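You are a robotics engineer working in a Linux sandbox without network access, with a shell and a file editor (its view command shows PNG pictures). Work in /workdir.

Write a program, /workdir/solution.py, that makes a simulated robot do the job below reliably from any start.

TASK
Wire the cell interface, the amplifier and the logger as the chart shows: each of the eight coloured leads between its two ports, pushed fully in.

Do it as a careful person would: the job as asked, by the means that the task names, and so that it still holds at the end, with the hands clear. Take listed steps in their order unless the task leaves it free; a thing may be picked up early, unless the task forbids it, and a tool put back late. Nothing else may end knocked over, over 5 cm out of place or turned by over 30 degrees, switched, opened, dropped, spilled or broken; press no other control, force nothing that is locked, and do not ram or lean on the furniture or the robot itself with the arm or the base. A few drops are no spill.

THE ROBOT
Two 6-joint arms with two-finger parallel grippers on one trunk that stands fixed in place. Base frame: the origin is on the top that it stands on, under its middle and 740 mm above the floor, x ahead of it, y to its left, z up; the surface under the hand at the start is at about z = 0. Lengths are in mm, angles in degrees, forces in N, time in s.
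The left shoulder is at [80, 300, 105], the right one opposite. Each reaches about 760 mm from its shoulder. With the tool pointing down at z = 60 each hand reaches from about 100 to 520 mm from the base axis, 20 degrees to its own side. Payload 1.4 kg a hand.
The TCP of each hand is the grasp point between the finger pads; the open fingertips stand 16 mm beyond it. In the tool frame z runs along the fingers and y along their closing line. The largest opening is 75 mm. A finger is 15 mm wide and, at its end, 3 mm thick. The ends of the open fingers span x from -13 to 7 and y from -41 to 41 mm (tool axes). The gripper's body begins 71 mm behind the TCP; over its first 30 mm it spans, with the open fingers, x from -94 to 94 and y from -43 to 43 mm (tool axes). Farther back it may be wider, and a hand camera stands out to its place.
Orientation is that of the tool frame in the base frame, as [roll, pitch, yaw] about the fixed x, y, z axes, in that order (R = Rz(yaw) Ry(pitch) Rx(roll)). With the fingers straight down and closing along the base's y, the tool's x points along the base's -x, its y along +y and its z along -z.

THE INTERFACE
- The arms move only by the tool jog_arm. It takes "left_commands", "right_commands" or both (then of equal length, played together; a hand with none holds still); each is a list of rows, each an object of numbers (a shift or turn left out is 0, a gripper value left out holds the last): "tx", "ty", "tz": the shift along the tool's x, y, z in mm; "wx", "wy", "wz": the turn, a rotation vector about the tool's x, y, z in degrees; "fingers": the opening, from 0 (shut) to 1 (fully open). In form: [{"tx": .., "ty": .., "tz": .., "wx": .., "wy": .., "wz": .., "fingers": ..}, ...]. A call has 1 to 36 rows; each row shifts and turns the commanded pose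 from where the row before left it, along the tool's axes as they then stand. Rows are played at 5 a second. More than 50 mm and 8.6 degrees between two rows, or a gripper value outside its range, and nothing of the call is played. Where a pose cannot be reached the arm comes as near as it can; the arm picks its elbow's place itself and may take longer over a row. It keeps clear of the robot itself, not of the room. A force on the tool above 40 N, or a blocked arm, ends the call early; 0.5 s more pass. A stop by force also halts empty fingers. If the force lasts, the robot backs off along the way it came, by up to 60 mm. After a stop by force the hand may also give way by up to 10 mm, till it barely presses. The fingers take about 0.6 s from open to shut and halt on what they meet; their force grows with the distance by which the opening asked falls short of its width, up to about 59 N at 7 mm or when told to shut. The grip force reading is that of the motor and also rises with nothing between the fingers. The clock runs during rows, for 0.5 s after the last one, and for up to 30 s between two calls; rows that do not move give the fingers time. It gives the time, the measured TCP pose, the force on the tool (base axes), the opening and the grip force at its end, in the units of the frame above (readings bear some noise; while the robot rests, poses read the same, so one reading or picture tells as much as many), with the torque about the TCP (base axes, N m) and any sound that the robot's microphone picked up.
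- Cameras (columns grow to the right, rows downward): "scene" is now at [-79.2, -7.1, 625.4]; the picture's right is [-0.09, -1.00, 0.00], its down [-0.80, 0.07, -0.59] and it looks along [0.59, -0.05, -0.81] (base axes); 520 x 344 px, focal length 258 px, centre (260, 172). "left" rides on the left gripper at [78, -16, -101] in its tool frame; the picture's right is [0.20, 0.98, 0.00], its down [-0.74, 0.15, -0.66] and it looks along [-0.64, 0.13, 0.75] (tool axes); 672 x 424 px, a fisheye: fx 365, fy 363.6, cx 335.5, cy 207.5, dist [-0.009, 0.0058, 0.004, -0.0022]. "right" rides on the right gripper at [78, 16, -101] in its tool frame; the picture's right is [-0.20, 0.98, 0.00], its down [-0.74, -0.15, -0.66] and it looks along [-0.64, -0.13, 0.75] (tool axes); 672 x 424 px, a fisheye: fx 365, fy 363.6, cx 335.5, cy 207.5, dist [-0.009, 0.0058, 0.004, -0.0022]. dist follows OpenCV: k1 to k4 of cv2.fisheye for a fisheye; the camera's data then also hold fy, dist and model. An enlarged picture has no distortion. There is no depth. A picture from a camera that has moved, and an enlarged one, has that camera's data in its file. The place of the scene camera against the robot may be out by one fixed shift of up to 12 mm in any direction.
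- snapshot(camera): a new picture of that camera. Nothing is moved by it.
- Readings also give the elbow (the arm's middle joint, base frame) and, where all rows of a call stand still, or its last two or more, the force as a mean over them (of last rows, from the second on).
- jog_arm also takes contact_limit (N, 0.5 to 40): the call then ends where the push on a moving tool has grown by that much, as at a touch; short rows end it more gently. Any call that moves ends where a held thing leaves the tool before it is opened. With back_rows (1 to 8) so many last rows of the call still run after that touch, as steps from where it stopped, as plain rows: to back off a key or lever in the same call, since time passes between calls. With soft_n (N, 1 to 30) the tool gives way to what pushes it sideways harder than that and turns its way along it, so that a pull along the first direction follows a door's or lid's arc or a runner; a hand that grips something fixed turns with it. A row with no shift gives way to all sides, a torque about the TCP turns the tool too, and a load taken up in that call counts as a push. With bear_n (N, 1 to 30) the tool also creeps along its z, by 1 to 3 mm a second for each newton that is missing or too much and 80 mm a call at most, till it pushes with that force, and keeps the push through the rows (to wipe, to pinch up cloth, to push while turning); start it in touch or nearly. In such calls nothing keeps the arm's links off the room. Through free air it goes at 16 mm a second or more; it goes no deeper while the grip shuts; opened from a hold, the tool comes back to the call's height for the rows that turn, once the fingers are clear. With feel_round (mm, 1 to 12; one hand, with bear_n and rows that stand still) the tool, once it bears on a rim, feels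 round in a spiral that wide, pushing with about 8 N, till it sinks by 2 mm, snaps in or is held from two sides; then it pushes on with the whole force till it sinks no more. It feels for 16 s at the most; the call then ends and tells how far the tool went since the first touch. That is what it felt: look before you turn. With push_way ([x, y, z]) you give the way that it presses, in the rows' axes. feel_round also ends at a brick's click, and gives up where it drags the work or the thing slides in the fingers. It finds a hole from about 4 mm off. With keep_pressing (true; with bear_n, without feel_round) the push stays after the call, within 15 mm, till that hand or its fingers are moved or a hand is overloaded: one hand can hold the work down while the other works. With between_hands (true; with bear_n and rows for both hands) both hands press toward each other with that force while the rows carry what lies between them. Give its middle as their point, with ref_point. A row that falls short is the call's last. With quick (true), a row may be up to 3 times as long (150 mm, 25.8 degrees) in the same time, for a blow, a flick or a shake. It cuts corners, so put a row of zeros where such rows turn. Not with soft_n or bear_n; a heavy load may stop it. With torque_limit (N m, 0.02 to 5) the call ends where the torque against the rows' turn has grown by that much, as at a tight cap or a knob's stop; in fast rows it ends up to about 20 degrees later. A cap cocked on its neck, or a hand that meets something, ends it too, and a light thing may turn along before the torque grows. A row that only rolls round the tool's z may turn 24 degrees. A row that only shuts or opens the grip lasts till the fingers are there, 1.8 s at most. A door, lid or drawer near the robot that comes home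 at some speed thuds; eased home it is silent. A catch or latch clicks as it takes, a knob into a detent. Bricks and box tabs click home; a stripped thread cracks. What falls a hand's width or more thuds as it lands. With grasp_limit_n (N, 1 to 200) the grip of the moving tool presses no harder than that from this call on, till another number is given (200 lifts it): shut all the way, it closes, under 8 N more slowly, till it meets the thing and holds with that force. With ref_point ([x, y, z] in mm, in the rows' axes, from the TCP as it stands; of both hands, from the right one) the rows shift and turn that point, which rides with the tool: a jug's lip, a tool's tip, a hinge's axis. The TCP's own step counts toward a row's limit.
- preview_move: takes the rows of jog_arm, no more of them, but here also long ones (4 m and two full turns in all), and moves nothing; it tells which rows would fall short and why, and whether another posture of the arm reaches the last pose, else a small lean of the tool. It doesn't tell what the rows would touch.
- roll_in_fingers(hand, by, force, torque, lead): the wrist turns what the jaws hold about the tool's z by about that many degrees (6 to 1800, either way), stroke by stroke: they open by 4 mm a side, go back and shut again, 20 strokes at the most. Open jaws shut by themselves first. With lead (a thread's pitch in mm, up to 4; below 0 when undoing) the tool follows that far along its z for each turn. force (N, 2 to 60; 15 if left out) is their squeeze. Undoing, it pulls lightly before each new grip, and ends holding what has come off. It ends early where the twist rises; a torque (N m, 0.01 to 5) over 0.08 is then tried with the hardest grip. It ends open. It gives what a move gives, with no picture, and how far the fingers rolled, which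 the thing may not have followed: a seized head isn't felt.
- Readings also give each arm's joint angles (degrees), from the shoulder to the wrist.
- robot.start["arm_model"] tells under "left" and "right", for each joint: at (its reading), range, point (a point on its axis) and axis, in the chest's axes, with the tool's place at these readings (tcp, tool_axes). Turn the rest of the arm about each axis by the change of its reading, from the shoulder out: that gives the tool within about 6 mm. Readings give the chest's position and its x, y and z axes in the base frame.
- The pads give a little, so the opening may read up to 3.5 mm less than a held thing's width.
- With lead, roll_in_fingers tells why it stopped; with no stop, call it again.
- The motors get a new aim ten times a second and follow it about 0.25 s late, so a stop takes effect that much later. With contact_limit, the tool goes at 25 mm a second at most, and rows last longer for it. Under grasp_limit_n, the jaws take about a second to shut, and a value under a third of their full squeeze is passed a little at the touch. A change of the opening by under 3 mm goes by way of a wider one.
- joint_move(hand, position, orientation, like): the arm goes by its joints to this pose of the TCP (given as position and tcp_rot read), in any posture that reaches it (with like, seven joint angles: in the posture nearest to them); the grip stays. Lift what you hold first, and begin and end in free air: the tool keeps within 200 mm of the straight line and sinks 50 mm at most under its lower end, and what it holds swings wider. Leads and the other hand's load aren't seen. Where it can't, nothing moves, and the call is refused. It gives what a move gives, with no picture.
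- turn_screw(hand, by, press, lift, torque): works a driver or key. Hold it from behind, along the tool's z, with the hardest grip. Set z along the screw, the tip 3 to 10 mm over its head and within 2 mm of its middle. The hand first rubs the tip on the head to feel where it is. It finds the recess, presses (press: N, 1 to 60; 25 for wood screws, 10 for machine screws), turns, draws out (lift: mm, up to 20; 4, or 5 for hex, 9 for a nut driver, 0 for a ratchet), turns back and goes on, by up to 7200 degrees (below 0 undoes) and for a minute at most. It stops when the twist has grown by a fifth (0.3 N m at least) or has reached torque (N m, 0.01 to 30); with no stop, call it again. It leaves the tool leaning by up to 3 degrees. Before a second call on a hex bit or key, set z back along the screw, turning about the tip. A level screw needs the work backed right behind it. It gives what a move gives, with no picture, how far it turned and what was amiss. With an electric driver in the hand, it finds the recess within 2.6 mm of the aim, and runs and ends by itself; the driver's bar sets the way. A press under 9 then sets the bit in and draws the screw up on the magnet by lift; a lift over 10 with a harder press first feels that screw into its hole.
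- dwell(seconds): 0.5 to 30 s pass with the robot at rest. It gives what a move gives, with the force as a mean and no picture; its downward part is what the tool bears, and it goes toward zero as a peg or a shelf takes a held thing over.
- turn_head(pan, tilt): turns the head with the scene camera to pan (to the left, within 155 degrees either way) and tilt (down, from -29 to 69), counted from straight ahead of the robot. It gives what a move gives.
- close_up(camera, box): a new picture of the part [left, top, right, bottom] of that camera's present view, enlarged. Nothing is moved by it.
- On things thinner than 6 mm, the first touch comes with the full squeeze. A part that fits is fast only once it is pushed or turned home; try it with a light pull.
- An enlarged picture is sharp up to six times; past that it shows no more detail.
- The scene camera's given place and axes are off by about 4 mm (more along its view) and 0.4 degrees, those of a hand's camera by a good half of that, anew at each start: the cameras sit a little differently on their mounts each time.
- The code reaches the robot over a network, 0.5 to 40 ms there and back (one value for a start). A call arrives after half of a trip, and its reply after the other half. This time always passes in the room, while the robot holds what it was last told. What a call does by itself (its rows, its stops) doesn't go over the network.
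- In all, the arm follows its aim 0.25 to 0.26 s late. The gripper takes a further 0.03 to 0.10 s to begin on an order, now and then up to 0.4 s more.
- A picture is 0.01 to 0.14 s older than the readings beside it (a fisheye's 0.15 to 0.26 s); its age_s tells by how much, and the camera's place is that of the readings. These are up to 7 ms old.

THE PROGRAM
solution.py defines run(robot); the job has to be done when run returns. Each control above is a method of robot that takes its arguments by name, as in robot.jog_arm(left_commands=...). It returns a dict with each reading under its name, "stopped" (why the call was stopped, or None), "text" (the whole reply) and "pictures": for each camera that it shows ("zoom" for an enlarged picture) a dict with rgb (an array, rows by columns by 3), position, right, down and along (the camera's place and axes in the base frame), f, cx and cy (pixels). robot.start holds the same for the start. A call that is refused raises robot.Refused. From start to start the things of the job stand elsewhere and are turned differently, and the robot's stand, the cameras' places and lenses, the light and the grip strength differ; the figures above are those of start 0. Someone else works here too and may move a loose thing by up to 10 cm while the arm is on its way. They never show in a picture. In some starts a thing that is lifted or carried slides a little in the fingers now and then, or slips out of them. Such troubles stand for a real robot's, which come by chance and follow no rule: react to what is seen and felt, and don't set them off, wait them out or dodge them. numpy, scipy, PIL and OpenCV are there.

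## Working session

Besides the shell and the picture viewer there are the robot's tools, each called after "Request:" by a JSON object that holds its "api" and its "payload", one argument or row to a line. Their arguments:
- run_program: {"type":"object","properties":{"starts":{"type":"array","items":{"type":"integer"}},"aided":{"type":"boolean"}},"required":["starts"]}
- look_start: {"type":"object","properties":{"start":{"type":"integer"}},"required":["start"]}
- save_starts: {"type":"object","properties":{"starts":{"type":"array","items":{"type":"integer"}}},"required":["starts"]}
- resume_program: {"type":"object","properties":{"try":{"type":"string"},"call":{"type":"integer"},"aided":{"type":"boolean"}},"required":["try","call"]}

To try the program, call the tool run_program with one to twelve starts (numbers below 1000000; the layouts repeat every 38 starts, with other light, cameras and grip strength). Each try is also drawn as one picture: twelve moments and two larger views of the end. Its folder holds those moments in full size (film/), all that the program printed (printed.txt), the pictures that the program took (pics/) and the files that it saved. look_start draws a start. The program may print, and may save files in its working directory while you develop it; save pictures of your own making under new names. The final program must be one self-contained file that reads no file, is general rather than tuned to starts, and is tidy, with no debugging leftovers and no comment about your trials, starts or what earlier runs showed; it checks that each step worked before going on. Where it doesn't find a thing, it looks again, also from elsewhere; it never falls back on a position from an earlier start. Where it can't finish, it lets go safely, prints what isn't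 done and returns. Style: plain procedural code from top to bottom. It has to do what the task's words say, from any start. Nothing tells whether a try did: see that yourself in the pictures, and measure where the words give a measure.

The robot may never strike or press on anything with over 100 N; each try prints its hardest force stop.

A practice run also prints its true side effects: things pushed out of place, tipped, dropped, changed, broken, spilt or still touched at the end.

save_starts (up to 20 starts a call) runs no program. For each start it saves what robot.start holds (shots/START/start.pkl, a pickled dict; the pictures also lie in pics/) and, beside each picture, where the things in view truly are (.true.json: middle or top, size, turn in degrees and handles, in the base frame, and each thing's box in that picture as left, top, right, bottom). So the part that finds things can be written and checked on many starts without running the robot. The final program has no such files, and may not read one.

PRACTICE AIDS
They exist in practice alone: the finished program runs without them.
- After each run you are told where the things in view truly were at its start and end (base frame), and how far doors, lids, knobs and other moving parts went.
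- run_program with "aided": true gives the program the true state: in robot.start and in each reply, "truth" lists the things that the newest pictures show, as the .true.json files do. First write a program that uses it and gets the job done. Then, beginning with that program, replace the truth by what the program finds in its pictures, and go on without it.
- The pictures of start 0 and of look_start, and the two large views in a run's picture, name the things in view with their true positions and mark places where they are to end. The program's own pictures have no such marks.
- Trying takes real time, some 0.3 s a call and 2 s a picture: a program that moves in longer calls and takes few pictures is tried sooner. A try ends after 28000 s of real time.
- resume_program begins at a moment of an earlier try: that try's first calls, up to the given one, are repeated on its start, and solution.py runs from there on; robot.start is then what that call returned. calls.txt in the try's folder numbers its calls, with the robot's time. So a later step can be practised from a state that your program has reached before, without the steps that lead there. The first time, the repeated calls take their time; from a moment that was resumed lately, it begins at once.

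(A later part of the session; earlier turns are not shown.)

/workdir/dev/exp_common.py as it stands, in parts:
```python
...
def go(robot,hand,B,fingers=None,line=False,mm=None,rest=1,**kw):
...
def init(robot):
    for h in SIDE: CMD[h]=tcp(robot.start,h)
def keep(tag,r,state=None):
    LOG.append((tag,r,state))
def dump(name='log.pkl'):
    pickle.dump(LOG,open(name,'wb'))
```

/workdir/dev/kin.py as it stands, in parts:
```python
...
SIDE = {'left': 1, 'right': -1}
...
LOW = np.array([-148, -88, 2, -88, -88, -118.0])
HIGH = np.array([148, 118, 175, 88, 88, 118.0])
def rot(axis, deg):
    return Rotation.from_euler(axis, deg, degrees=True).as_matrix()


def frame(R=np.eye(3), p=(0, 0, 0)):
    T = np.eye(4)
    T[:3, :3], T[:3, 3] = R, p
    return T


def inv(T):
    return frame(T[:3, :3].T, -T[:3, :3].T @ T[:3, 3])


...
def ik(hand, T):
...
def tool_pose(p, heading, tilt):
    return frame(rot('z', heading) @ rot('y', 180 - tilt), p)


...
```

Request:
{"api": "run_program", "payload": {
  "starts": [0]
}}

```text
start 0: the program ran to its end; ended at 51 s after 66 calls; force stops 0; side effects: none; picture: runs/005_start0/film.png
truly, at the start (base frame, mm): yellow lead middle [206.0, 156.0, 3.0]; yellow plug middle [223.0, 339.0, 7.0], turned -78.0 degrees; yellow plug middle [185.0, -25.0, 7.0], turned -112.0 degrees; purple lead middle [151.0, 73.0, 3.0]; purple plug middle [172.0, 256.0, 7.0], turned 147.0 degrees; purple plug middle [141.0, -110.0, 7.0], turned -177.0 degrees; white lead middle [290.0, 229.0, 3.0]; white plug middle [293.0, 412.0, 7.0], turned -70.0 degrees; white plug middle [286.0, 47.0, 7.0], turned -106.0 degrees; red lead middle [341.0, 196.0, 3.0]; red plug middle [351.0, 378.0, 7.0], turned -76.0 degrees; red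 plug middle [329.0, 14.0, 7.0], turned -113.0 degrees; green lead middle [174.0, -290.0, 3.0]; green plug middle [184.0, -107.0, 7.0], turned -72.0 degrees; green plug middle [163.0, -471.0, 7.0], turned -109.0 degrees; black lead middle [306.0, -171.0, 6.0]
truly, at the end (base frame, mm): yellow lead middle [206.0, 156.0, 3.0]; yellow plug middle [223.0, 339.0, 7.0], turned -78.0 degrees; yellow plug middle [185.0, -25.0, 7.0], turned -112.0 degrees; purple lead middle [151.0, 73.0, 3.0]; purple plug middle [172.0, 256.0, 7.0], turned 147.0 degrees; purple plug middle [141.0, -110.0, 7.0], turned -177.0 degrees; white lead middle [290.0, 229.0, 3.0]; white plug middle [293.0, 412.0, 7.0], turned -70.0 degrees; white plug middle [286.0, 47.0, 7.0], turned -106.0 degrees; red lead middle [341.0, 196.0, 3.0]; red plug middle [351.0, 378.0, 7.0], turned -76.0 degrees; red plug middle [329.0, 14.0, 7.0], turned -113.0 degrees; green lead middle [174.0, -290.0, 3.0]; green plug middle [184.0, -107.0, 7.0], turned -72.0 degrees; green plug middle [163.0, -471.0, 7.0], turned -109.0 degrees; black lead middle [306.0, -171.0, 6.0]
1.1, -0.5, 0.3] w 74.9 0.0
ax2 -1 left t 42.3 p [329.7 149.1  79.1] err [-0.3 -0.9  0.1] [-0.09  0.2  -0.04] dq [-0.07  0.15 -0.21  0.2   0.16 -0.1 ] F [0.1, 0.1, 0.5] w 74.9 0.1
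ax2 -1 left t 43.0 p [329.4 150.1  78.3] err [-0.6  0.1  0.3] [-0.09  0.3   0.06] dq [ 0.09  0.05 -0.17  0.35  0.23 -0.06] F [1.7, -2.0, 0.4] w 74.9 0.2
ax2 -1 left t 43.7 p [329.6 149.6  77.6] err [-0.4 -0.4  0.6] [-0.09  0.2  -0.04] dq [ 0.    0.05 -0.22  0.3   0.19 -0.03] F [-0.2, 0.5, 2.7] w 74.9 0.0
ax2 -1 left t 44.4 p [329.2 148.6  76.4] err [-0.8 -1.4  0.4] [-0.09  0.3  -0.04] dq [-0.18  0.18 -0.33  0.4   0.17 -0.22] F [0.6, -0.7, 2.2] w 74.9 0.1
ax2 -1 left t 45.1 p [329.6 148.7  76.1] err [-0.4 -1.3  1.1] [-0.18  0.2  -0.08] dq [-0.1   0.08 -0.37  0.39  0.24 -0.12] F [0.9, 0.4, 1.0] w 74.9 0.1
ax2 1 left t 45.8 p [329.8 149.5  76.1] err [-0.2 -0.5  0.1] [-0.09  0.2   0.06] dq [-0.    0.13 -0.19  0.21  0.15 -0.13] F [2.1, -1.2, -0.3] w 74.9 0.0
ax2 1 left t 46.6 p [329.8 149.4  76.6] err [-0.2 -0.6 -0.4] [-0.09  0.2   0.06] dq [-0.02  0.17 -0.11  0.09  0.14 -0.14] F [0.4, -0.3, -0.7] w 74.9 0.1
ax2 1 left t 47.3 p [329.2 150.   78.6] err [-0.8  0.   0.6] [-0.09  0.2  -0.04] dq [ 0.03 -0.08 -0.11  0.3   0.2  -0.  ] F [2.2, -0.6, -0.4] w 74.9 0.0
ax2 1 left t 48.0 p [329.4 148.7  79.8] err [-0.6 -1.3  0.8] [-0.18  0.1  -0.08] dq [-0.16 -0.01 -0.19  0.22  0.17 -0.15] F [-0.7, 0.6, -2.7] w 74.9 0.0
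ax2 1 left t 48.7 p [329.5 148.6  80.5] err [-0.5 -1.4  0.5] [-0.18  0.1  -0.08] dq [-0.16  0.04 -0.17  0.15  0.16 -0.15] F [-0.4, 0.9, -1.9] w 74.9 0.0
dwell left t 51.2 p [329.6 148.6  80.6] err [-0.4 -1.4  0.6] [-0.18  0.1  -0.08] dq [-0.15  0.05 -0.2   0.17  0.17 -0.14] F [-0.7, 0.2, -0.6] w 74.9 0.1
t: 51.2
left_position: [329.6, 148.6, 80.6]
left_tcp_rot: [-179.8, 24.9, 180.0]
left_ft_force: [-0.7, 0.2, -0.6]
left_mean force: [-0.49, 0.59, -1.0]
left_wrist_torque: [-0.02, 0.01, -0.03]
left_gripper_width: 74.9
left_finger_force: 0.1
left_joint angles: [32.2, -2.4, 0.0, 117.6, 43.3, 102.8, 29.7]
left_elbow: [67.0, 295.1, 368.9]
right_position: [398.3, -298.3, 131.0]
right_tcp_rot: [179.8, 0.1, 179.9]
right_ft_force: [-0.2, -0.6, -0.6]
right_mean force: [0.01, 0.05, -0.04]
right_wrist_torque: [0.0, 0.02, 0.03]
right_gripper_width: 74.9
right_finger_force: 0.0
right_joint angles: [0.2, 24.9, 0.0, 72.8, 82.2, 89.8, 0.3]
right_elbow: [191.0, -300.0, 345.0]
chest position: [0.0, 0.0, 104.9]
chest axes: [[1.0, 0.0, 0.0], [0.0, 1.0, 0.0], [0.0, 0.0, 1.0]]
head pan, tilt: [-5.1, 53.8]
```

```bash
cd /workdir; cat $(ls -d runs/* | tail -1)/printed.txt | cut -c1-220
```

```text
up left t 1.4 p [327.3 298.4 151. ] err [-2.7 -1.6  1. ] [-0.09  0.1   0.07] dq [-0.3  -0.47  0.14  0.42 -0.04 -0.38] F [2.5, 0.5, 1.7] w 74.9 0.0
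there left t 3.1 p [327.3 148.8  80.6] err [-2.7 -1.2  0.6] [-0.18  0.3  -0.18] dq [-0.29 -0.25  0.04  0.42  0.25 -0.22] F [-0.2, 0.4, 1.3] w 74.9 0.0
zero left t 4.0 p [327.2 148.8  80.6] err [-2.8 -1.2  0.6] [-0.18  0.3  -0.18] dq [-0.3  -0.27  0.06  0.42  0.25 -0.23] F [-0.3, 1.0, -0.1] w 74.9 0.1
zero left t 4.9 p [327.2 148.8  80.6] err [-2.8 -1.2  0.6] [-0.18  0.3  -0.18] dq [-0.3  -0.27  0.06  0.42  0.25 -0.23] F [-0.5, 1.1, 1.0] w 74.9 0.1
zero left t 5.8 p [327.2 148.8  80.5] err [-2.8 -1.2  0.5] [-0.18  0.3  -0.18] dq [-0.3  -0.27  0.08  0.4   0.25 -0.23] F [0.7, 0.4, 0.6] w 74.9 0.1
ax0 1 left t 6.5 p [328.8 149.5  79.9] err [-2.2 -0.5 -0.1] [-0.18  0.3  -0.08] dq [-0.13 -0.21  0.16  0.24  0.28 -0.16] F [-3.3, 2.1, -0.9] w 74.9 0.0
ax0 1 left t 7.2 p [330.6 149.2  80.7] err [-1.4 -0.8  0.7] [-0.18  0.2   0.02] dq [-0.13 -0.12 -0.08  0.33  0.19 -0.24] F [-4.0, 1.3, -2.3] w 74.9 0.1
ax0 1 left t 8.0 p [332.2 150.4  81. ] err [-0.8  0.4  1. ] [-0.09  0.2   0.06] dq [ 0.09 -0.13 -0.15  0.41  0.18 -0.04] F [-2.6, 0.5, -0.8] w 74.9 0.0
ax0 1 left t 8.7 p [332.9 150.4  80.3] err [-1.1  0.4  0.3] [-0.09  0.2   0.16] dq [ 0.05 -0.14  0.02  0.28  0.13 -0.17] F [-0.8, -0.2, 1.2] w 74.9 0.0
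ax0 1 left t 9.4 p [334.2 150.8  79.2] err [-0.8  0.8 -0.8] [-0.   0.2  0.2] dq [ 0.1  -0.04  0.18  0.06  0.06 -0.14] F [-2.5, 0.6, -1.4] w 74.9 0.0
ax0 -1 left t 10.1 p [334.1 150.9  79.6] err [ 0.1  0.9 -0.4] [-0.   0.2  0.2] dq [ 0.21  0.09 -0.04  0.13  0.1  -0.03] F [0.5, -1.1, -0.7] w 74.9 0.1
ax0 -1 left t 10.8 p [332.2 150.4  80.1] err [-0.8  0.4  0.1] [-0.09  0.1  -0.04] dq [ 0.07 -0.17  0.13  0.07  0.16  0.05] F [1.5, -0.6, -1.2] w 74.9 0.2
ax0 -1 left t 11.5 p [331.7 150.6  79.7] err [-0.3  0.6 -0.3] [-0.09  0.2  -0.04] dq [ 0.18 -0.02  0.05  0.06  0.25  0.15] F [2.0, -2.0, 0.5] w 74.9 0.2
ax0 -1 left t 12.2 p [330.6 150.9  79.9] err [-0.4  0.9 -0.1] [-0.09  0.2  -0.04] dq [ 0.23 -0.08  0.07  0.09  0.27  0.19] F [3.2, -0.6, 0.5] w 74.9 0.1
ax0 -1 left t 13.0 p [329.9 151.3  79.8] err [-0.1  1.3 -0.2] [-0.09  0.2  -0.14] dq [ 0.34 -0.09  0.1   0.02  0.35  0.39] F [2.1, -0.5, 0.9] w 74.9 0.0
ax0 -1 left t 13.7 p [329.3 150.3  80. ] err [0.3 0.3 0. ] [-0.09  0.2  -0.14] dq [ 0.21  0.1  -0.13  0.09  0.3   0.26] F [1.0, 0.8, -1.2] w 74.9 0.0
ax0 -1 left t 14.4 p [328.  150.1  80.8] err [0.  0.1 0.8] [-0.18  0.2  -0.08] dq [ 0.18 -0.   -0.21  0.25  0.34  0.16] F [3.4, -0.7, 0.7] w 74.9 0.0
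ax0 -1 left t 15.1 p [326.6 149.1  80.6] err [-0.4 -0.9  0.6] [-0.27  0.2  -0.23] dq [ 0.03  0.   -0.16  0.16  0.41  0.11] F [3.8, -0.7, 0.1] w 74.9 0.1
ax0 -1 left t 15.8 p [326.2 149.5  80.5] err [ 0.2 -0.5  0.5] [-0.27  0.2  -0.23] dq [ 0.16  0.06 -0.2   0.1   0.46  0.24] F [1.2, -1.3, 1.0] w 74.9 0.1
ax0 -1 left t 16.5 p [326.1 149.5  80.5] err [ 1.1 -0.5  0.5] [-0.27  0.2  -0.23] dq [ 0.26  0.23 -0.35  0.07  0.49  0.34] F [3.0, -1.6, 0.6] w 74.9 0.0
ax0 1 left t 17.2 p [326.3 149.4  80.4] err [ 0.3 -0.6  0.4] [-0.18  0.2  -0.18] dq [ 0.1   0.15 -0.26  0.14  0.35  0.18] F [-3.8, 2.9, -2.0] w 74.9 0.1
ax0 1 left t 18.0 p [326.3 149.6  80.4] err [-0.7 -0.4  0.4] [-0.27  0.2  -0.13] dq [ 0.07 -0.1  -0.03  0.13  0.39  0.06] F [-1.0, 0.6, -1.0] w 74.9 0.1
ax0 1 left t 18.7 p [327.4 149.4  79.8] err [-0.6 -0.6 -0.2] [-0.18  0.3  -0.08] dq [ 0.03  0.1  -0.1   0.16  0.33 -0.01] F [-0.8, 0.4, 0.8] w 74.9 0.0
ax0 1 left t 19.4 p [328.2 149.9  79.7] err [-0.8 -0.1 -0.3] [-0.18  0.3   0.02] dq [ 0.08  0.01  0.    0.15  0.32 -0.05] F [-1.0, 0.8, 0.1] w 74.9 0.0
ax0 1 left t 20.1 p [328.9 150.6  79.6] err [-1.1  0.6 -0.4] [-0.09  0.3   0.06] dq [ 0.12 -0.07  0.1   0.18  0.24 -0.03] F [-4.7, 1.9, -1.1] w 74.9 0.1
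ax1 1 left t 20.8 p [329.3 150.4  80.6] err [-0.7 -0.6  0.6] [-0.18  0.2   0.02] dq [-0.02 -0.02 -0.16  0.28  0.23 -0.14] F [-2.4, 0.5, -0.2] w 74.9 0.1
ax1 1 left t 21.5 p [330.7 152.7  80.5] err [0.7 0.7 0.5] [-0.09  0.2   0.16] dq [ 0.29  0.14 -0.28  0.25  0.22  0.06] F [-1.4, -1.1, -0.2] w 74.9 0.1
ax1 1 left t 22.2 p [330.7 152.8  80.5] err [ 0.7 -0.2  0.5] [-0.09  0.2   0.16] dq [ 0.13  0.25 -0.39  0.29  0.16 -0.09] F [0.8, -1.1, -0.2] w 74.9 0.1
ax1 1 left t 23.0 p [329.9 154.   80.5] err [-0.1  0.   0.5] [-0.   0.2  0.2] dq [ 0.03  0.13 -0.29  0.37  0.04 -0.2 ] F [1.5, -1.9, 0.4] w 74.9 0.0
ax1 1 left t 23.7 p [330.  154.9  80.1] err [ 0.  -0.1  0.1] [-0.   0.2  0.1] dq [ 0.04  0.17 -0.23  0.25  0.07 -0.1 ] F [-0.1, 0.7, -0.2] w 74.9 0.0
ax1 -1 left t 24.4 p [329.8 154.5  80. ] err [-0.2  0.5  0. ] [-0.   0.3 -0. ] dq [ 0.16  0.12 -0.18  0.29  0.2   0.09] F [1.4, -0.3, 1.7] w 74.9 0.0
ax1 -1 left t 25.1 p [329.5 153.1  80.9] err [-0.5  0.1  0.9] [-0.09  0.2  -0.04] dq [ 0.08 -0.04 -0.2   0.36  0.21  0.05] F [-1.0, 1.7, -0.2] w 74.9 0.1
ax1 -1 left t 25.8 p [329.4 152.2  80.7] err [-0.6  0.2  0.7] [-0.09  0.2  -0.04] dq [ 0.08 -0.07 -0.14  0.31  0.22  0.05] F [-1.5, 1.7, -0.5] w 74.9 0.0
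ax1 -1 left t 26.6 p [329.2 151.6  80.5] err [-0.8  0.6  0.5] [-0.18  0.2  -0.08] dq [ 0.18 -0.19  0.04  0.19  0.34  0.16] F [0.5, 0.3, 1.0] w 74.9 0.0
ax1 -1 left t 27.3 p [329.8 149.7  80.2] err [-0.2 -0.3  0.2] [-0.18  0.2  -0.08] dq [ 0.09  0.04 -0.12  0.13  0.31  0.07] F [-1.7, 2.5, -0.5] w 74.9 0.1
ax1 -1 left t 28.0 p [329.3 148.7  80.3] err [-0.7 -0.3  0.3] [-0.27  0.2  -0.13] dq [ 0.09 -0.1   0.    0.11  0.39  0.08] F [-0.8, 1.7, -0.3] w 74.9 0.1
ax1 -1 left t 28.7 p [330.1 147.2  80.1] err [ 0.1 -0.8  0.1] [-0.27  0.2  -0.23] dq [ 0.1   0.1  -0.14  0.02  0.43  0.18] F [-1.6, 1.4, -1.4] w 74.9 0.2
ax1 -1 left t 29.4 p [330.2 146.2  80.4] err [ 0.2 -0.8  0.4] [-0.27  0.2  -0.13] dq [ 0.1   0.12 -0.23  0.11  0.4   0.09] F [0.2, -0.7, 0.1] w 74.9 0.1
ax1 -1 left t 30.1 p [330.2 145.8  80.4] err [ 0.2 -0.2  0.4] [-0.27  0.1  -0.23] dq [ 0.18 -0.04 -0.05 -0.03  0.41  0.28] F [-1.7, 2.4, -0.6] w 74.9 0.0
ax1 -1 left t 30.8 p [330.7 144.3  80.8] err [ 0.7 -0.7  0.8] [-0.36  0.1  -0.27] dq [ 0.2   0.04 -0.22 -0.01  0.5   0.31] F [-3.3, 3.5, -2.0] w 74.9 0.1
ax1 1 left t 31.6 p [330.3 145.3  80.6] err [ 0.3 -0.7  0.6] [-0.36  0.2  -0.17] dq [ 0.18  0.06 -0.22  0.09  0.51  0.17] F [2.3, -1.0, -0.5] w 74.9 0.1
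ax1 1 left t 32.3 p [330.3 145.3  80.6] err [ 0.3 -1.7  0.6] [-0.36  0.2  -0.17] dq [ 0.01  0.19 -0.34  0.12  0.45  0.01] F [2.1, -1.4, 0.1] w 74.9 0.1
ax1 1 left t 33.0 p [329.7 147.5  80.4] err [-0.3 -0.5  0.4] [-0.27  0.2  -0.03] dq [ 0.09  0.   -0.12  0.15  0.35 -0.02] F [1.6, -1.3, 0.6] w 74.9 0.2
ax1 1 left t 33.7 p [329.6 147.6  80.4] err [-0.4 -1.4  0.4] [-0.27  0.2  -0.03] dq [-0.08  0.1  -0.22  0.18  0.29 -0.18] F [1.8, -1.7, 0.2] w 74.9 0.0
ax1 1 left t 34.4 p [329.7 148.9  80.3] err [-0.3 -1.1  0.3] [-0.18  0.2   0.02] dq [-0.07  0.13 -0.23  0.21  0.21 -0.18] F [0.6, -2.0, 0.9] w 74.9 0.0
ax2 1 left t 35.1 p [330.  149.3  80.6] err [ 0.  -0.7 -0.4] [-0.18  0.2   0.02] dq [ 0.03  0.16 -0.1   0.02  0.25 -0.08] F [-1.4, -1.1, -1.9] w 74.9 0.1
ax2 1 left t 35.8 p [330.1 149.3  80.6] err [ 0.1 -0.7 -1.4] [-0.18  0.2   0.02] dq [ 0.05  0.23  0.07 -0.21  0.25 -0.07] F [1.2, -0.9, -1.1] w 74.9 0.0
ax2 1 left t 36.6 p [330.1 149.3  82.3] err [ 0.1 -0.7 -0.7] [-0.18  0.2   0.02] dq [ 0.05  0.19 -0.06 -0.05  0.25 -0.07] F [-0.3, 0.6, -0.9] w 74.9 0.2
ax2 1 left t 37.3 p [330.1 149.8  83. ] err [ 0.1 -0.2 -1. ] [-0.09  0.2   0.06] dq [ 0.08  0.19  0.01 -0.07  0.18 -0.05] F [-0.3, -0.9, -2.2] w 74.9 0.1
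ax2 1 left t 38.0 p [330.3 149.5  84.2] err [ 0.3 -0.5 -0.8] [-0.09  0.2   0.06] dq [ 0.05  0.26 -0.1  -0.02  0.17 -0.08] F [-0.4, -0.8, -1.0] w 74.9 0.1
ax2 -1 left t 38.7 p [330.6 149.4  83.7] err [ 0.6 -0.6 -0.3] [-0.18  0.1   0.02] dq [ 0.08  0.18 -0.12 -0.08  0.22 -0.01] F [0.5, -0.7, 0.8] w 74.9 0.1
ax2 -1 left t 39.4 p [330.2 149.8  82.8] err [ 0.2 -0.2 -0.2] [-0.09  0.2  -0.04] dq [ 0.1   0.17 -0.15  0.09  0.22  0.07] F [0.1, 0.0, 0.9] w 74.9 0.0
ax2 -1 left t 40.1 p [329.8 149.2  82.1] err [-0.2 -0.8  0.1] [-0.09  0.2  -0.04] dq [-0.05  0.16 -0.21  0.19  0.17 -0.07] F [-0.6, -0.2, 1.0] w 74.9 0.0
ax2 -1 left t 40.8 p [329.4 148.9  80.5] err [-0.6 -1.1 -0.5] [-0.09  0.2  -0.14] dq [-0.13  0.14 -0.05  0.05  0.17 -0.06] F [-0.5, 0.1, 2.0] w 74.9 0.0
ax2 -1 left t 41.5 p [328.8 149.9  79.5] err [-1.2 -0.1 -0.5] [-0.09  0.3  -0.04] dq [-0.   -0.01  0.07  0.16  0.23 -0.05] F [1.1, -0.5, 0.3] w 74.9 0.0
ax2 -1 left t 42.3 p [329.7 149.1  79.1] err [-0.3 -0.9  0.1] [-0.09  0.2  -0.04] dq [-0.07  0.15 -0.21  0.2   0.16 -0.1 ] F [0.1, 0.1, 0.5] w 74.9 0.1
ax2 -1 left t 43.0 p [329.4 150.1  78.3] err [-0.6  0.1  0.3] [-0.09  0.3   0.06] dq [ 0.09  0.05 -0.17  0.35  0.23 -0.06] F [1.7, -2.0, 0.4] w 74.9 0.2
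ax2 -1 left t 43.7 p [329.6 149.6  77.6] err [-0.4 -0.4  0.6] [-0.09  0.2  -0.04] dq [ 0.    0.05 -0.22  0.3   0.19 -0.03] F [-0.2, 0.5, 2.7] w 74.9 0.0
ax2 -1 left t 44.4 p [329.2 148.6  76.4] err [-0.8 -1.4  0.4] [-0.09  0.3  -0.04] dq [-0.18  0.18 -0.33  0.4   0.17 -0.22] F [0.6, -0.7, 2.2] w 74.9 0.1
ax2 -1 left t 45.1 p [329.6 148.7  76.1] err [-0.4 -1.3  1.1] [-0.18  0.2  -0.08] dq [-0.1   0.08 -0.37  0.39  0.24 -0.12] F [0.9, 0.4, 1.0] w 74.9 0.1
ax2 1 left t 45.8 p [329.8 149.5  76.1] err [-0.2 -0.5  0.1] [-0.09  0.2   0.06] dq [-0.    0.13 -0.19  0.21  0.15 -0.13] F [2.1, -1.2, -0.3] w 74.9 0.0
ax2 1 left t 46.6 p [329.8 149.4  76.6] err [-0.2 -0.6 -0.4] [-0.09  0.2   0.06] dq [-0.02  0.17 -0.11  0.09  0.14 -0.14] F [0.4, -0.3, -0.7] w 74.9 0.1
ax2 1 left t 47.3 p [329.2 150.   78.6] err [-0.8  0.   0.6] [-0.09  0.2  -0.04] dq [ 0.03 -0.08 -0.11  0.3   0.2  -0.  ] F [2.2, -0.6, -0.4] w 74.9 0.0
ax2 1 left t 48.0 p [329.4 148.7  79.8] err [-0.6 -1.3  0.8] [-0.18  0.1  -0.08] dq [-0.16 -0.01 -0.19  0.22  0.17 -0.15] F [-0.7, 0.6, -2.7] w 74.9 0.0
ax2 1 left t 48.7 p [329.5 148.6  80.5] err [-0.5 -1.4  0.5] [-0.18  0.1  -0.08] dq [-0.16  0.04 -0.17  0.15  0.16 -0.15] F [-0.4, 0.9, -1.9] w 74.9 0.0
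dwell left t 51.2 p [329.6 148.6  80.6] err [-0.4 -1.4  0.6] [-0.18  0.1  -0.08] dq [-0.15  0.05 -0.2   0.17  0.17 -0.14] F [-0.7, 0.2, -0.6] w 74.9 0.1
t: 51.2
left_position: [329.6, 148.6, 80.6]
left_tcp_rot: [-179.8, 24.9, 180.0]
left_ft_force: [-0.7, 0.2, -0.6]
left_mean force: [-0.49, 0.59, -1.0]
left_wrist_torque: [-0.02, 0.01, -0.03]
left_gripper_width: 74.9
left_finger_force: 0.1
left_joint angles: [32.2, -2.4, 0.0, 117.6, 43.3, 102.8, 29.7]
left_elbow: [67.0, 295.1, 368.9]
right_position: [398.3, -298.3, 131.0]
right_tcp_rot: [179.8, 0.1, 179.9]
right_ft_force: [-0.2, -0.6, -0.6]
right_mean force: [0.01, 0.05, -0.04]
right_wrist_torque: [0.0, 0.02, 0.03]
right_gripper_width: 74.9
right_finger_force: 0.0
right_joint angles: [0.2, 24.9, 0.0, 72.8, 82.2, 89.8, 0.3]
right_elbow: [191.0, -300.0, 345.0]
chest position: [0.0, 0.0, 104.9]
chest axes: [[1.0, 0.0, 0.0], [0.0, 1.0, 0.0], [0.0, 0.0, 1.0]]
head pan, tilt: [-5.1, 53.8]
```

```bash
cd /workdir; cat > dev/e2.py <<'EOF'
def run(robot):
    init(robot)
    go(robot,'right',tool_pose([250,-420,150],-40,20))
    go(robot,'left',tool_pose([300,300,150],0,20))
    for h,ys in (('left',(230,150,50,-50)),('right',(-230,-130,-30,70,170))):
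        if h=='right':
            go(robot,'left',tool_pose([300,200,150],0,20))
            go(robot,'left',tool_pose([250,420,150],40,20))
            go(robot,'right',tool_pose([300,-300,150],0,20))
        for y in ys:
            for x,z,tilt,hd in ((340,70,25,0),(370,50,30,10*SIDE[h]),(330,120,15,-20*SIDE[h])):
                B=tool_pose([x,y,z],hd,tilt)
                q=ik(h,B)
                if q is None or (q<LOW).any() or (q>HIGH).any(): print('skip',h,x,y,q); continue
                s=go(robot,h,B,fingers=1.0)
                r=robot.close_up(camera=h,box=[170,10,500,300])
                keep(h,r['pictures']['zoom'],s)
    go(robot,'right',tool_pose([300,-100,150],0,20))
    s=go(robot,'right',tool_pose([300,-50,60],90,0),fingers=0.2)
    p=robot.start['pictures']['scene']
    def px(P):
        d=np.array(P)-p['position']
        return p['cx']+p['f']*d@p['right']/(d@p['along']),p['cy']+p['f']*d@p['down']/(d@p['along'])
    u,v=px([300,-30,100])
    r=robot.close_up(camera='scene',box=[int(u-50),int(v-33),int(u+50),int(v+33)]); keep('side',r['pictures']['zoom'],s)
    r=robot.snapshot(camera='right'); keep('own',r['pictures']['right'],s)
    s=go(robot,'left',tool_pose([200,200,150],-30,25))
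    s=go(robot,'left',tool_pose([240,80,90],-50,45))
    r=robot.close_up(camera='left',box=[170,10,500,300]);keep('other',r['pictures']['zoom'],s)
    dump()
EOF
cat dev/kin.py dev/exp_common.py dev/e2.py > solution.py
```

```text
(no output)
```

Request:
{"api": "run_program", "payload": {
  "starts": [0]
}}

```text
start 0: the program ran to its end; ended at 55 s after 60 calls; force stops 1, the hardest at 40 N; side effects: none; picture: runs/006_start0/film.png
truly, at the start (base frame, mm): yellow lead middle [206.0, 156.0, 3.0]; yellow plug middle [223.0, 339.0, 7.0], turned -78.0 degrees; yellow plug middle [185.0, -25.0, 7.0], turned -112.0 degrees; purple lead middle [151.0, 73.0, 3.0]; purple plug middle [172.0, 256.0, 7.0], turned 147.0 degrees; purple plug middle [141.0, -110.0, 7.0], turned -177.0 degrees; white lead middle [290.0, 229.0, 3.0]; white plug middle [293.0, 412.0, 7.0], turned -70.0 degrees; white plug middle [286.0, 47.0, 7.0], turned -106.0 degrees; red lead middle [341.0, 196.0, 3.0]; red plug middle [351.0, 378.0, 7.0], turned -76.0 degrees; red plug middle [329.0, 14.0, 7.0], turned -113.0 degrees; green lead middle [174.0, -290.0, 3.0]; green plug middle [184.0, -107.0, 7.0], turned -72.0 degrees; green plug middle [163.0, -471.0, 7.0], turned -109.0 degrees; black lead middle [306.0, -171.0, 6.0]
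truly, at the end (base frame, mm): yellow lead middle [206.0, 156.0, 3.0]; yellow plug middle [223.0, 339.0, 7.0], turned -78.0 degrees; yellow plug middle [185.0, -25.0, 7.0], turned -112.0 degrees; purple lead middle [151.0, 73.0, 3.0]; purple plug middle [172.0, 256.0, 7.0], turned 147.0 degrees; purple plug middle [141.0, -110.0, 7.0], turned -177.0 degrees; white lead middle [290.0, 229.0, 3.0]; white plug middle [293.0, 412.0, 7.0], turned -70.0 degrees; white plug middle [286.0, 47.0, 7.0], turned -106.0 degrees; red lead middle [341.0, 196.0, 3.0]; red plug middle [351.0, 378.0, 7.0], turned -76.0 degrees; red plug middle [329.0, 14.0, 7.0], turned -113.0 degrees; green lead middle [174.0, -290.0, 3.0]; green plug middle [184.0, -107.0, 7.0], turned -72.0 degrees; green plug middle [163.0, -471.0, 7.0], turned -109.0 degrees; black lead middle [306.0, -171.0, 6.0]
STOP stopped in row 3 (left hand): the force on the tool passed its limit at 40 N (the readings are from after the stop); the commanded pose is now the measured one
skip right 340 170 None
skip right 370 170 None
skip right 330 170 None
```

```bash
cd /workdir; ls runs/006_start0; cat runs/006_start0/calls.txt | head -12; python3 -c "
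import cv2,pickle,numpy as np
L=pickle.load(open('runs/006_start0/log.pkl','rb'))
print(len(L))
for t,p,s in L[:4]: print(t,s['left_position'],s['left_tcp_rot'],p['f'],p['cx'],p['cy'])
ims=[cv2.resize(l[1]['rgb'][:,:,::-1],(400,400),interpolation=cv2.INTER_AREA) for l in L[:24]]
cv2.imwrite('tmp/a.png',np.vstack([np.hstack(ims[j:j+4]) for j in (0,4,8)]))
cv2.imwrite('tmp/b.png',np.hstack([cv2.resize(l[1]['rgb'][:,:,::-1],None,fx=450/l[1]['rgb'].shape[0],fy=450/l[1]['rgb'].shape[0]) for l in L[24:]]))
"
```

```text
calls.txt
film
film.png
log.pkl
pics
printed.txt
solution.py
1 2.2 s jog_arm
2 3.5 s jog_arm
3 4.8 s jog_arm
4 4.8 s close_up
5 6.0 s jog_arm
6 6.0 s close_up
7 7.8 s jog_arm
8 7.8 s close_up
9 9.3 s jog_arm
10 9.3 s close_up
11 10.5 s jog_arm
12 10.5 s close_up
27
left [339.1, 232.7, 70.9] [-179.9, 24.8, -180.0] 612.9 337.0 451.8
left [353.3, 230.2, 55.6] [-180.0, 26.9, -172.8] 612.9 337.0 451.8
left [318.5, 232.2, 125.4] [-179.0, 12.7, 157.8] 612.9 337.0 451.8
left [324.1, 149.4, 80.7] [-179.4, 22.5, 177.3] 612.9 337.0 451.8
```

View /workdir/tmp/a.png

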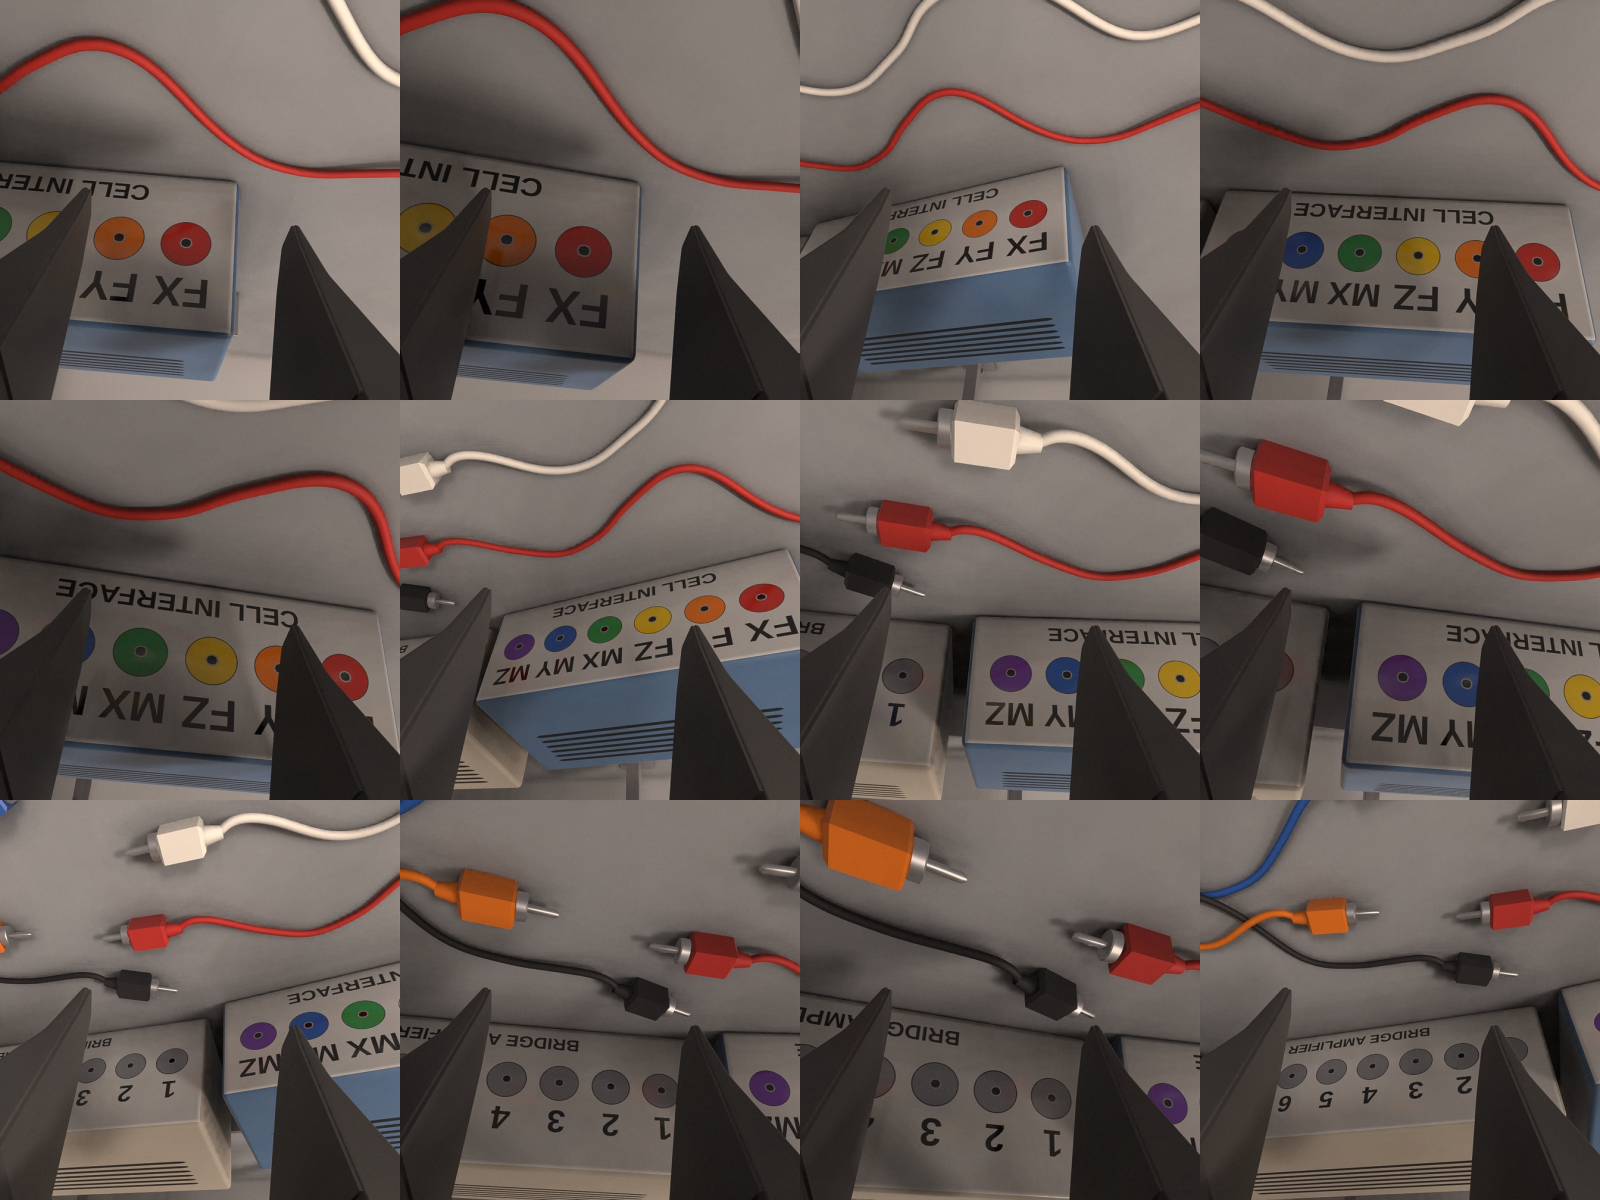

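View /workdir/tmp/b.png

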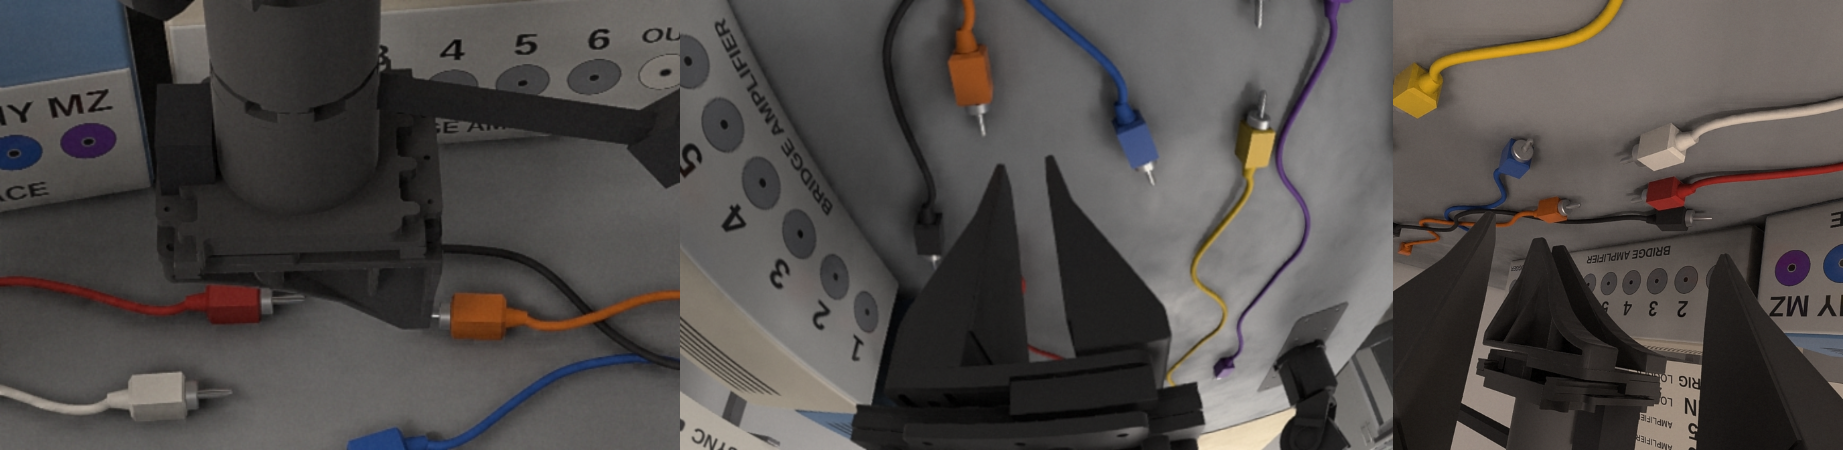

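```bash
cd /workdir; cat > dev/util.py <<'EOF'
import sys,json,pickle,glob
sys.path.insert(0,'/workdir/dev')
import numpy as np, cv2
np.set_printoptions(precision=2,suppress=True,linewidth=200)
def load(path):
    p={k:(np.array(v) if isinstance(v,list) else v) for k,v in json.load(open(path[:-4]+'.json')).items()}
    p['rgb']=cv2.imread(path)[:,:,::-1].copy()
    return p
def save(path,rgb): cv2.imwrite(path,np.ascontiguousarray(np.clip(rgb,0,255).astype(np.uint8)[...,::-1] if rgb.ndim==3 else np.clip(rgb,0,255).astype(np.uint8)))
def grid(ims,n,size=None):
    ims=[np.clip(i,0,255).astype(np.uint8) for i in ims]
    ims=[np.dstack([i]*3) if i.ndim==2 else i for i in ims]
    if size: ims=[cv2.resize(i,None,fx=size/max(i.shape[:2]),fy=size/max(i.shape[:2]),interpolation=cv2.INTER_AREA) for i in ims]
    h=max(i.shape[0] for i in ims); w=max(i.shape[1] for i in ims)
    out=np.zeros((h*((len(ims)+n-1)//n),w*n,3),np.uint8)
    for k,i in enumerate(ims): out[k//n*h:k//n*h+i.shape[0],k%n*w:k%n*w+i.shape[1]]=i
    return out
EOF
cat > tmp/t.py <<'EOF'
import sys; sys.path.insert(0,'dev')
from util import *
def ray(p,u,v): return p['along']+(u-p['cx'])/p['f']*p['right']+(v-p['cy'])/p['f']*p['down']
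def onz(p,u,v,z=0):
    d=ray(p,u,v); return p['position']+d*(z-p['position'][2])/d[2]
for f,bl,br,pts in (('001',(147,337),(441,290),[(104,264),(428,217),(162,299),(402,260)]),('002',(118,274),(490,247),[(105,189),(514,160),(149,237),(467,214)]),('003',(253,244),(370,235),[(273,167),(388,161),(296,208),(340,204)])):
    p=load(f'runs/004_start0/pics/{f}_zoom.png')
    a,b=onz(p,*bl),onz(p,*br)
    e=(b-a)/np.linalg.norm(b-a); n=np.cross(e,[0,0,1])
    print(a,b,np.linalg.norm(b-a),np.degrees(np.arctan2(-n[1],-n[0])))
    for u,v in pts:
        d=ray(p,u,v); P=p['position']+d*((a-p['position'])@n)/(d@n)
        print('  ',P,(P-a)@e)
EOF
python3 tmp/t.py
```

```text
[379.75 252.69   0.  ] [402.53  50.86   0.  ] 203.11141236222315 6.4388742848347045
   [379.6  254.01  80.79] -1.3360643701846717
   [402.49  51.2   78.74] 202.76312608012728
   [382.15 231.41  37.94] 21.41189851645282
   [400.01  73.18  39.53] 180.64301258801459
[415.63  35.67   0.  ] [ 416.65 -235.43    0.  ] 271.10458867750697 0.2153683656113414
   [415.63  36.24  89.86] -0.568975052676052
   [ 416.65 -234.69   90.86] 270.3670077871304
   [415.72  10.95  38.49] 24.724879960399594
   [ 416.56 -211.78   38.99] 247.45517967099528
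[ 418.08 -251.36    0.  ] [ 418.89 -339.14    0.  ] 87.78757487363367 0.5311669085203756
   [ 418.06 -248.58   81.4 ] -2.7784956220417087
   [ 418.8  -328.65   79.02] 77.2949930225369
   [ 418.3  -274.79   37.03] 23.43628379182754
   [ 418.59 -306.39   37.79] 55.033457799880146
```

```bash
cd /workdir; cat > dev/fit0.py <<'EOF'
from util import *
from kin import *
from scipy.ndimage import map_coordinates
def cam(p): return frame(np.array([p['right'],p['down'],p['along']]).T,p['position'])
def app(T,P): return np.asarray(P)@T[:3,:3].T+T[:3,3]
def pix(p,Pc): return Pc[...,:2]/Pc[...,2:]*p['f']+[p['cx'],p['cy']]
def twist(x): return frame(Rotation.from_rotvec(x[3:]).as_matrix(),x[:3])
def rectify(p,T,y0,y1,z0,z1,res):
    y,z=np.meshgrid(np.arange(y0,y1,-res),np.arange(z0,z1,-res))
    uv=pix(p,app(T,np.dstack([0*y,y,z]))).astype(np.float32)
    return cv2.remap(p['rgb'],uv[...,0],uv[...,1],cv2.INTER_LINEAR)
def ringscore(im,r):
    g=cv2.GaussianBlur(np.log(im.astype(np.float32)+8),(0,0),1.2)
    gx,gy=cv2.Sobel(g,-1,1,0)/8,cv2.Sobel(g,-1,0,1)/8
    a,b=(gx*gx-gy*gy).sum(2),(2*gx*gy).sum(2)
    m=np.hypot(a,b)+0.02**2
    a,b=a/m,b/m
    n=int(r+4); x,y=np.meshgrid(np.arange(-n,n+1),np.arange(-n,n+1)); d=np.hypot(x,y)+1e-6
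    w=np.exp(-(d-r)**2/2); w/=w.sum()
    return cv2.filter2D(a,-1,w*(x*x-y*y)/d**2)+cv2.filter2D(b,-1,w*2*x*y/d**2)
def edgefit(p,T,P,N,ranges,sig=1.0):
    g=cv2.GaussianBlur(np.log(p['rgb'].astype(np.float32)+8),(0,0),sig)
    for rg in ranges:
        uv=pix(p,app(T,P)); t=pix(p,app(T,P+0.1*N))-uv; t/=np.linalg.norm(t,axis=1,keepdims=True)
        n=np.c_[t[:,1],-t[:,0]]
        s=np.arange(-rg-1,rg+1.01,0.5)
        S=(uv[:,None]+s[None,:,None]*n[:,None]).astype(np.float32)
        v=cv2.remap(g,S[...,0],S[...,1],cv2.INTER_LINEAR,borderMode=cv2.BORDER_REPLICATE)
        d=np.linalg.norm(v[:,2:]-v[:,:-2],axis=2); s=s[1:-1]
        k=d[:,1:-1].argmax(1)+1; i=np.arange(len(k))
        a,b,c=d[i,k-1],d[i,k],d[i,k+1]
        off=s[k]+0.25*(a-c)/np.minimum(a-2*b+c,-1e-6)
        ok=(b>0.03)&(b>=a)&(b>=c)&(uv>3).all(1)&(uv<np.array(g.shape[1::-1])-3).all(1)
        target=((uv*n).sum(1)+off)[ok]; n=n[ok]; Q=P[ok]
        for it in range(4):
            f=lambda x:(pix(p,app(T@twist(x),Q))*n).sum(1)-target
            r=f(np.zeros(6)); J=np.array([(f(np.eye(6)[j]*1e-5)-r)/1e-5 for j in range(6)]).T
            w=1/(1+(r/max(0.3,rg/5))**2)**2
            H=J.T@(J*w[:,None])
            T=T@twist(-np.linalg.solve(H+np.diag([.01,.01,.01,10,10,10]),J.T@(w*r)))
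    return T,(abs(r)<0.7).sum(),np.median(abs(r)),np.sqrt(np.diag(np.linalg.inv(H)))*0.5,r,ok
BOX={'if':(frame(rot('z',6.4),[382.15,231.4,39]),6),'amp':(frame(rot('z',0.2),[415.7,11,39]),8),'log':(frame(rot('z',0.5),[418.3,-274.8,39]),2)}
def rings(n,R,m=48):
    a=np.tile(np.arange(m)*2*np.pi/m,n); k=np.repeat(np.arange(n),m)
    return np.c_[0*a,R*np.cos(a)-32*k,R*np.sin(a)],np.c_[0*a,-np.sin(a),np.cos(a)]
EOF
cat > tmp/t.py <<'EOF'
import sys; sys.path.insert(0,'dev')
from fit0 import *
L=pickle.load(open('runs/006_start0/log.pkl','rb'))
ims=[]
for k,b in ((0,'if'),(3,'if'),(5,'if'),(9,'amp'),(11,'amp'),(12,'log'),(15,'amp'),(21,'if')):
    p=L[k][1]; B,n=BOX[b]
    T=inv(cam(p))@B
    im=rectify(p,T,50,-270,60,-60,0.5)
    for j in range(n): cv2.circle(im,(100+64*j,120),25,(0,255,0),1)
    ims.append(im)
save('tmp/a.png',grid(ims,2))
EOF
python3 tmp/t.py
```

```text
(no output)
```

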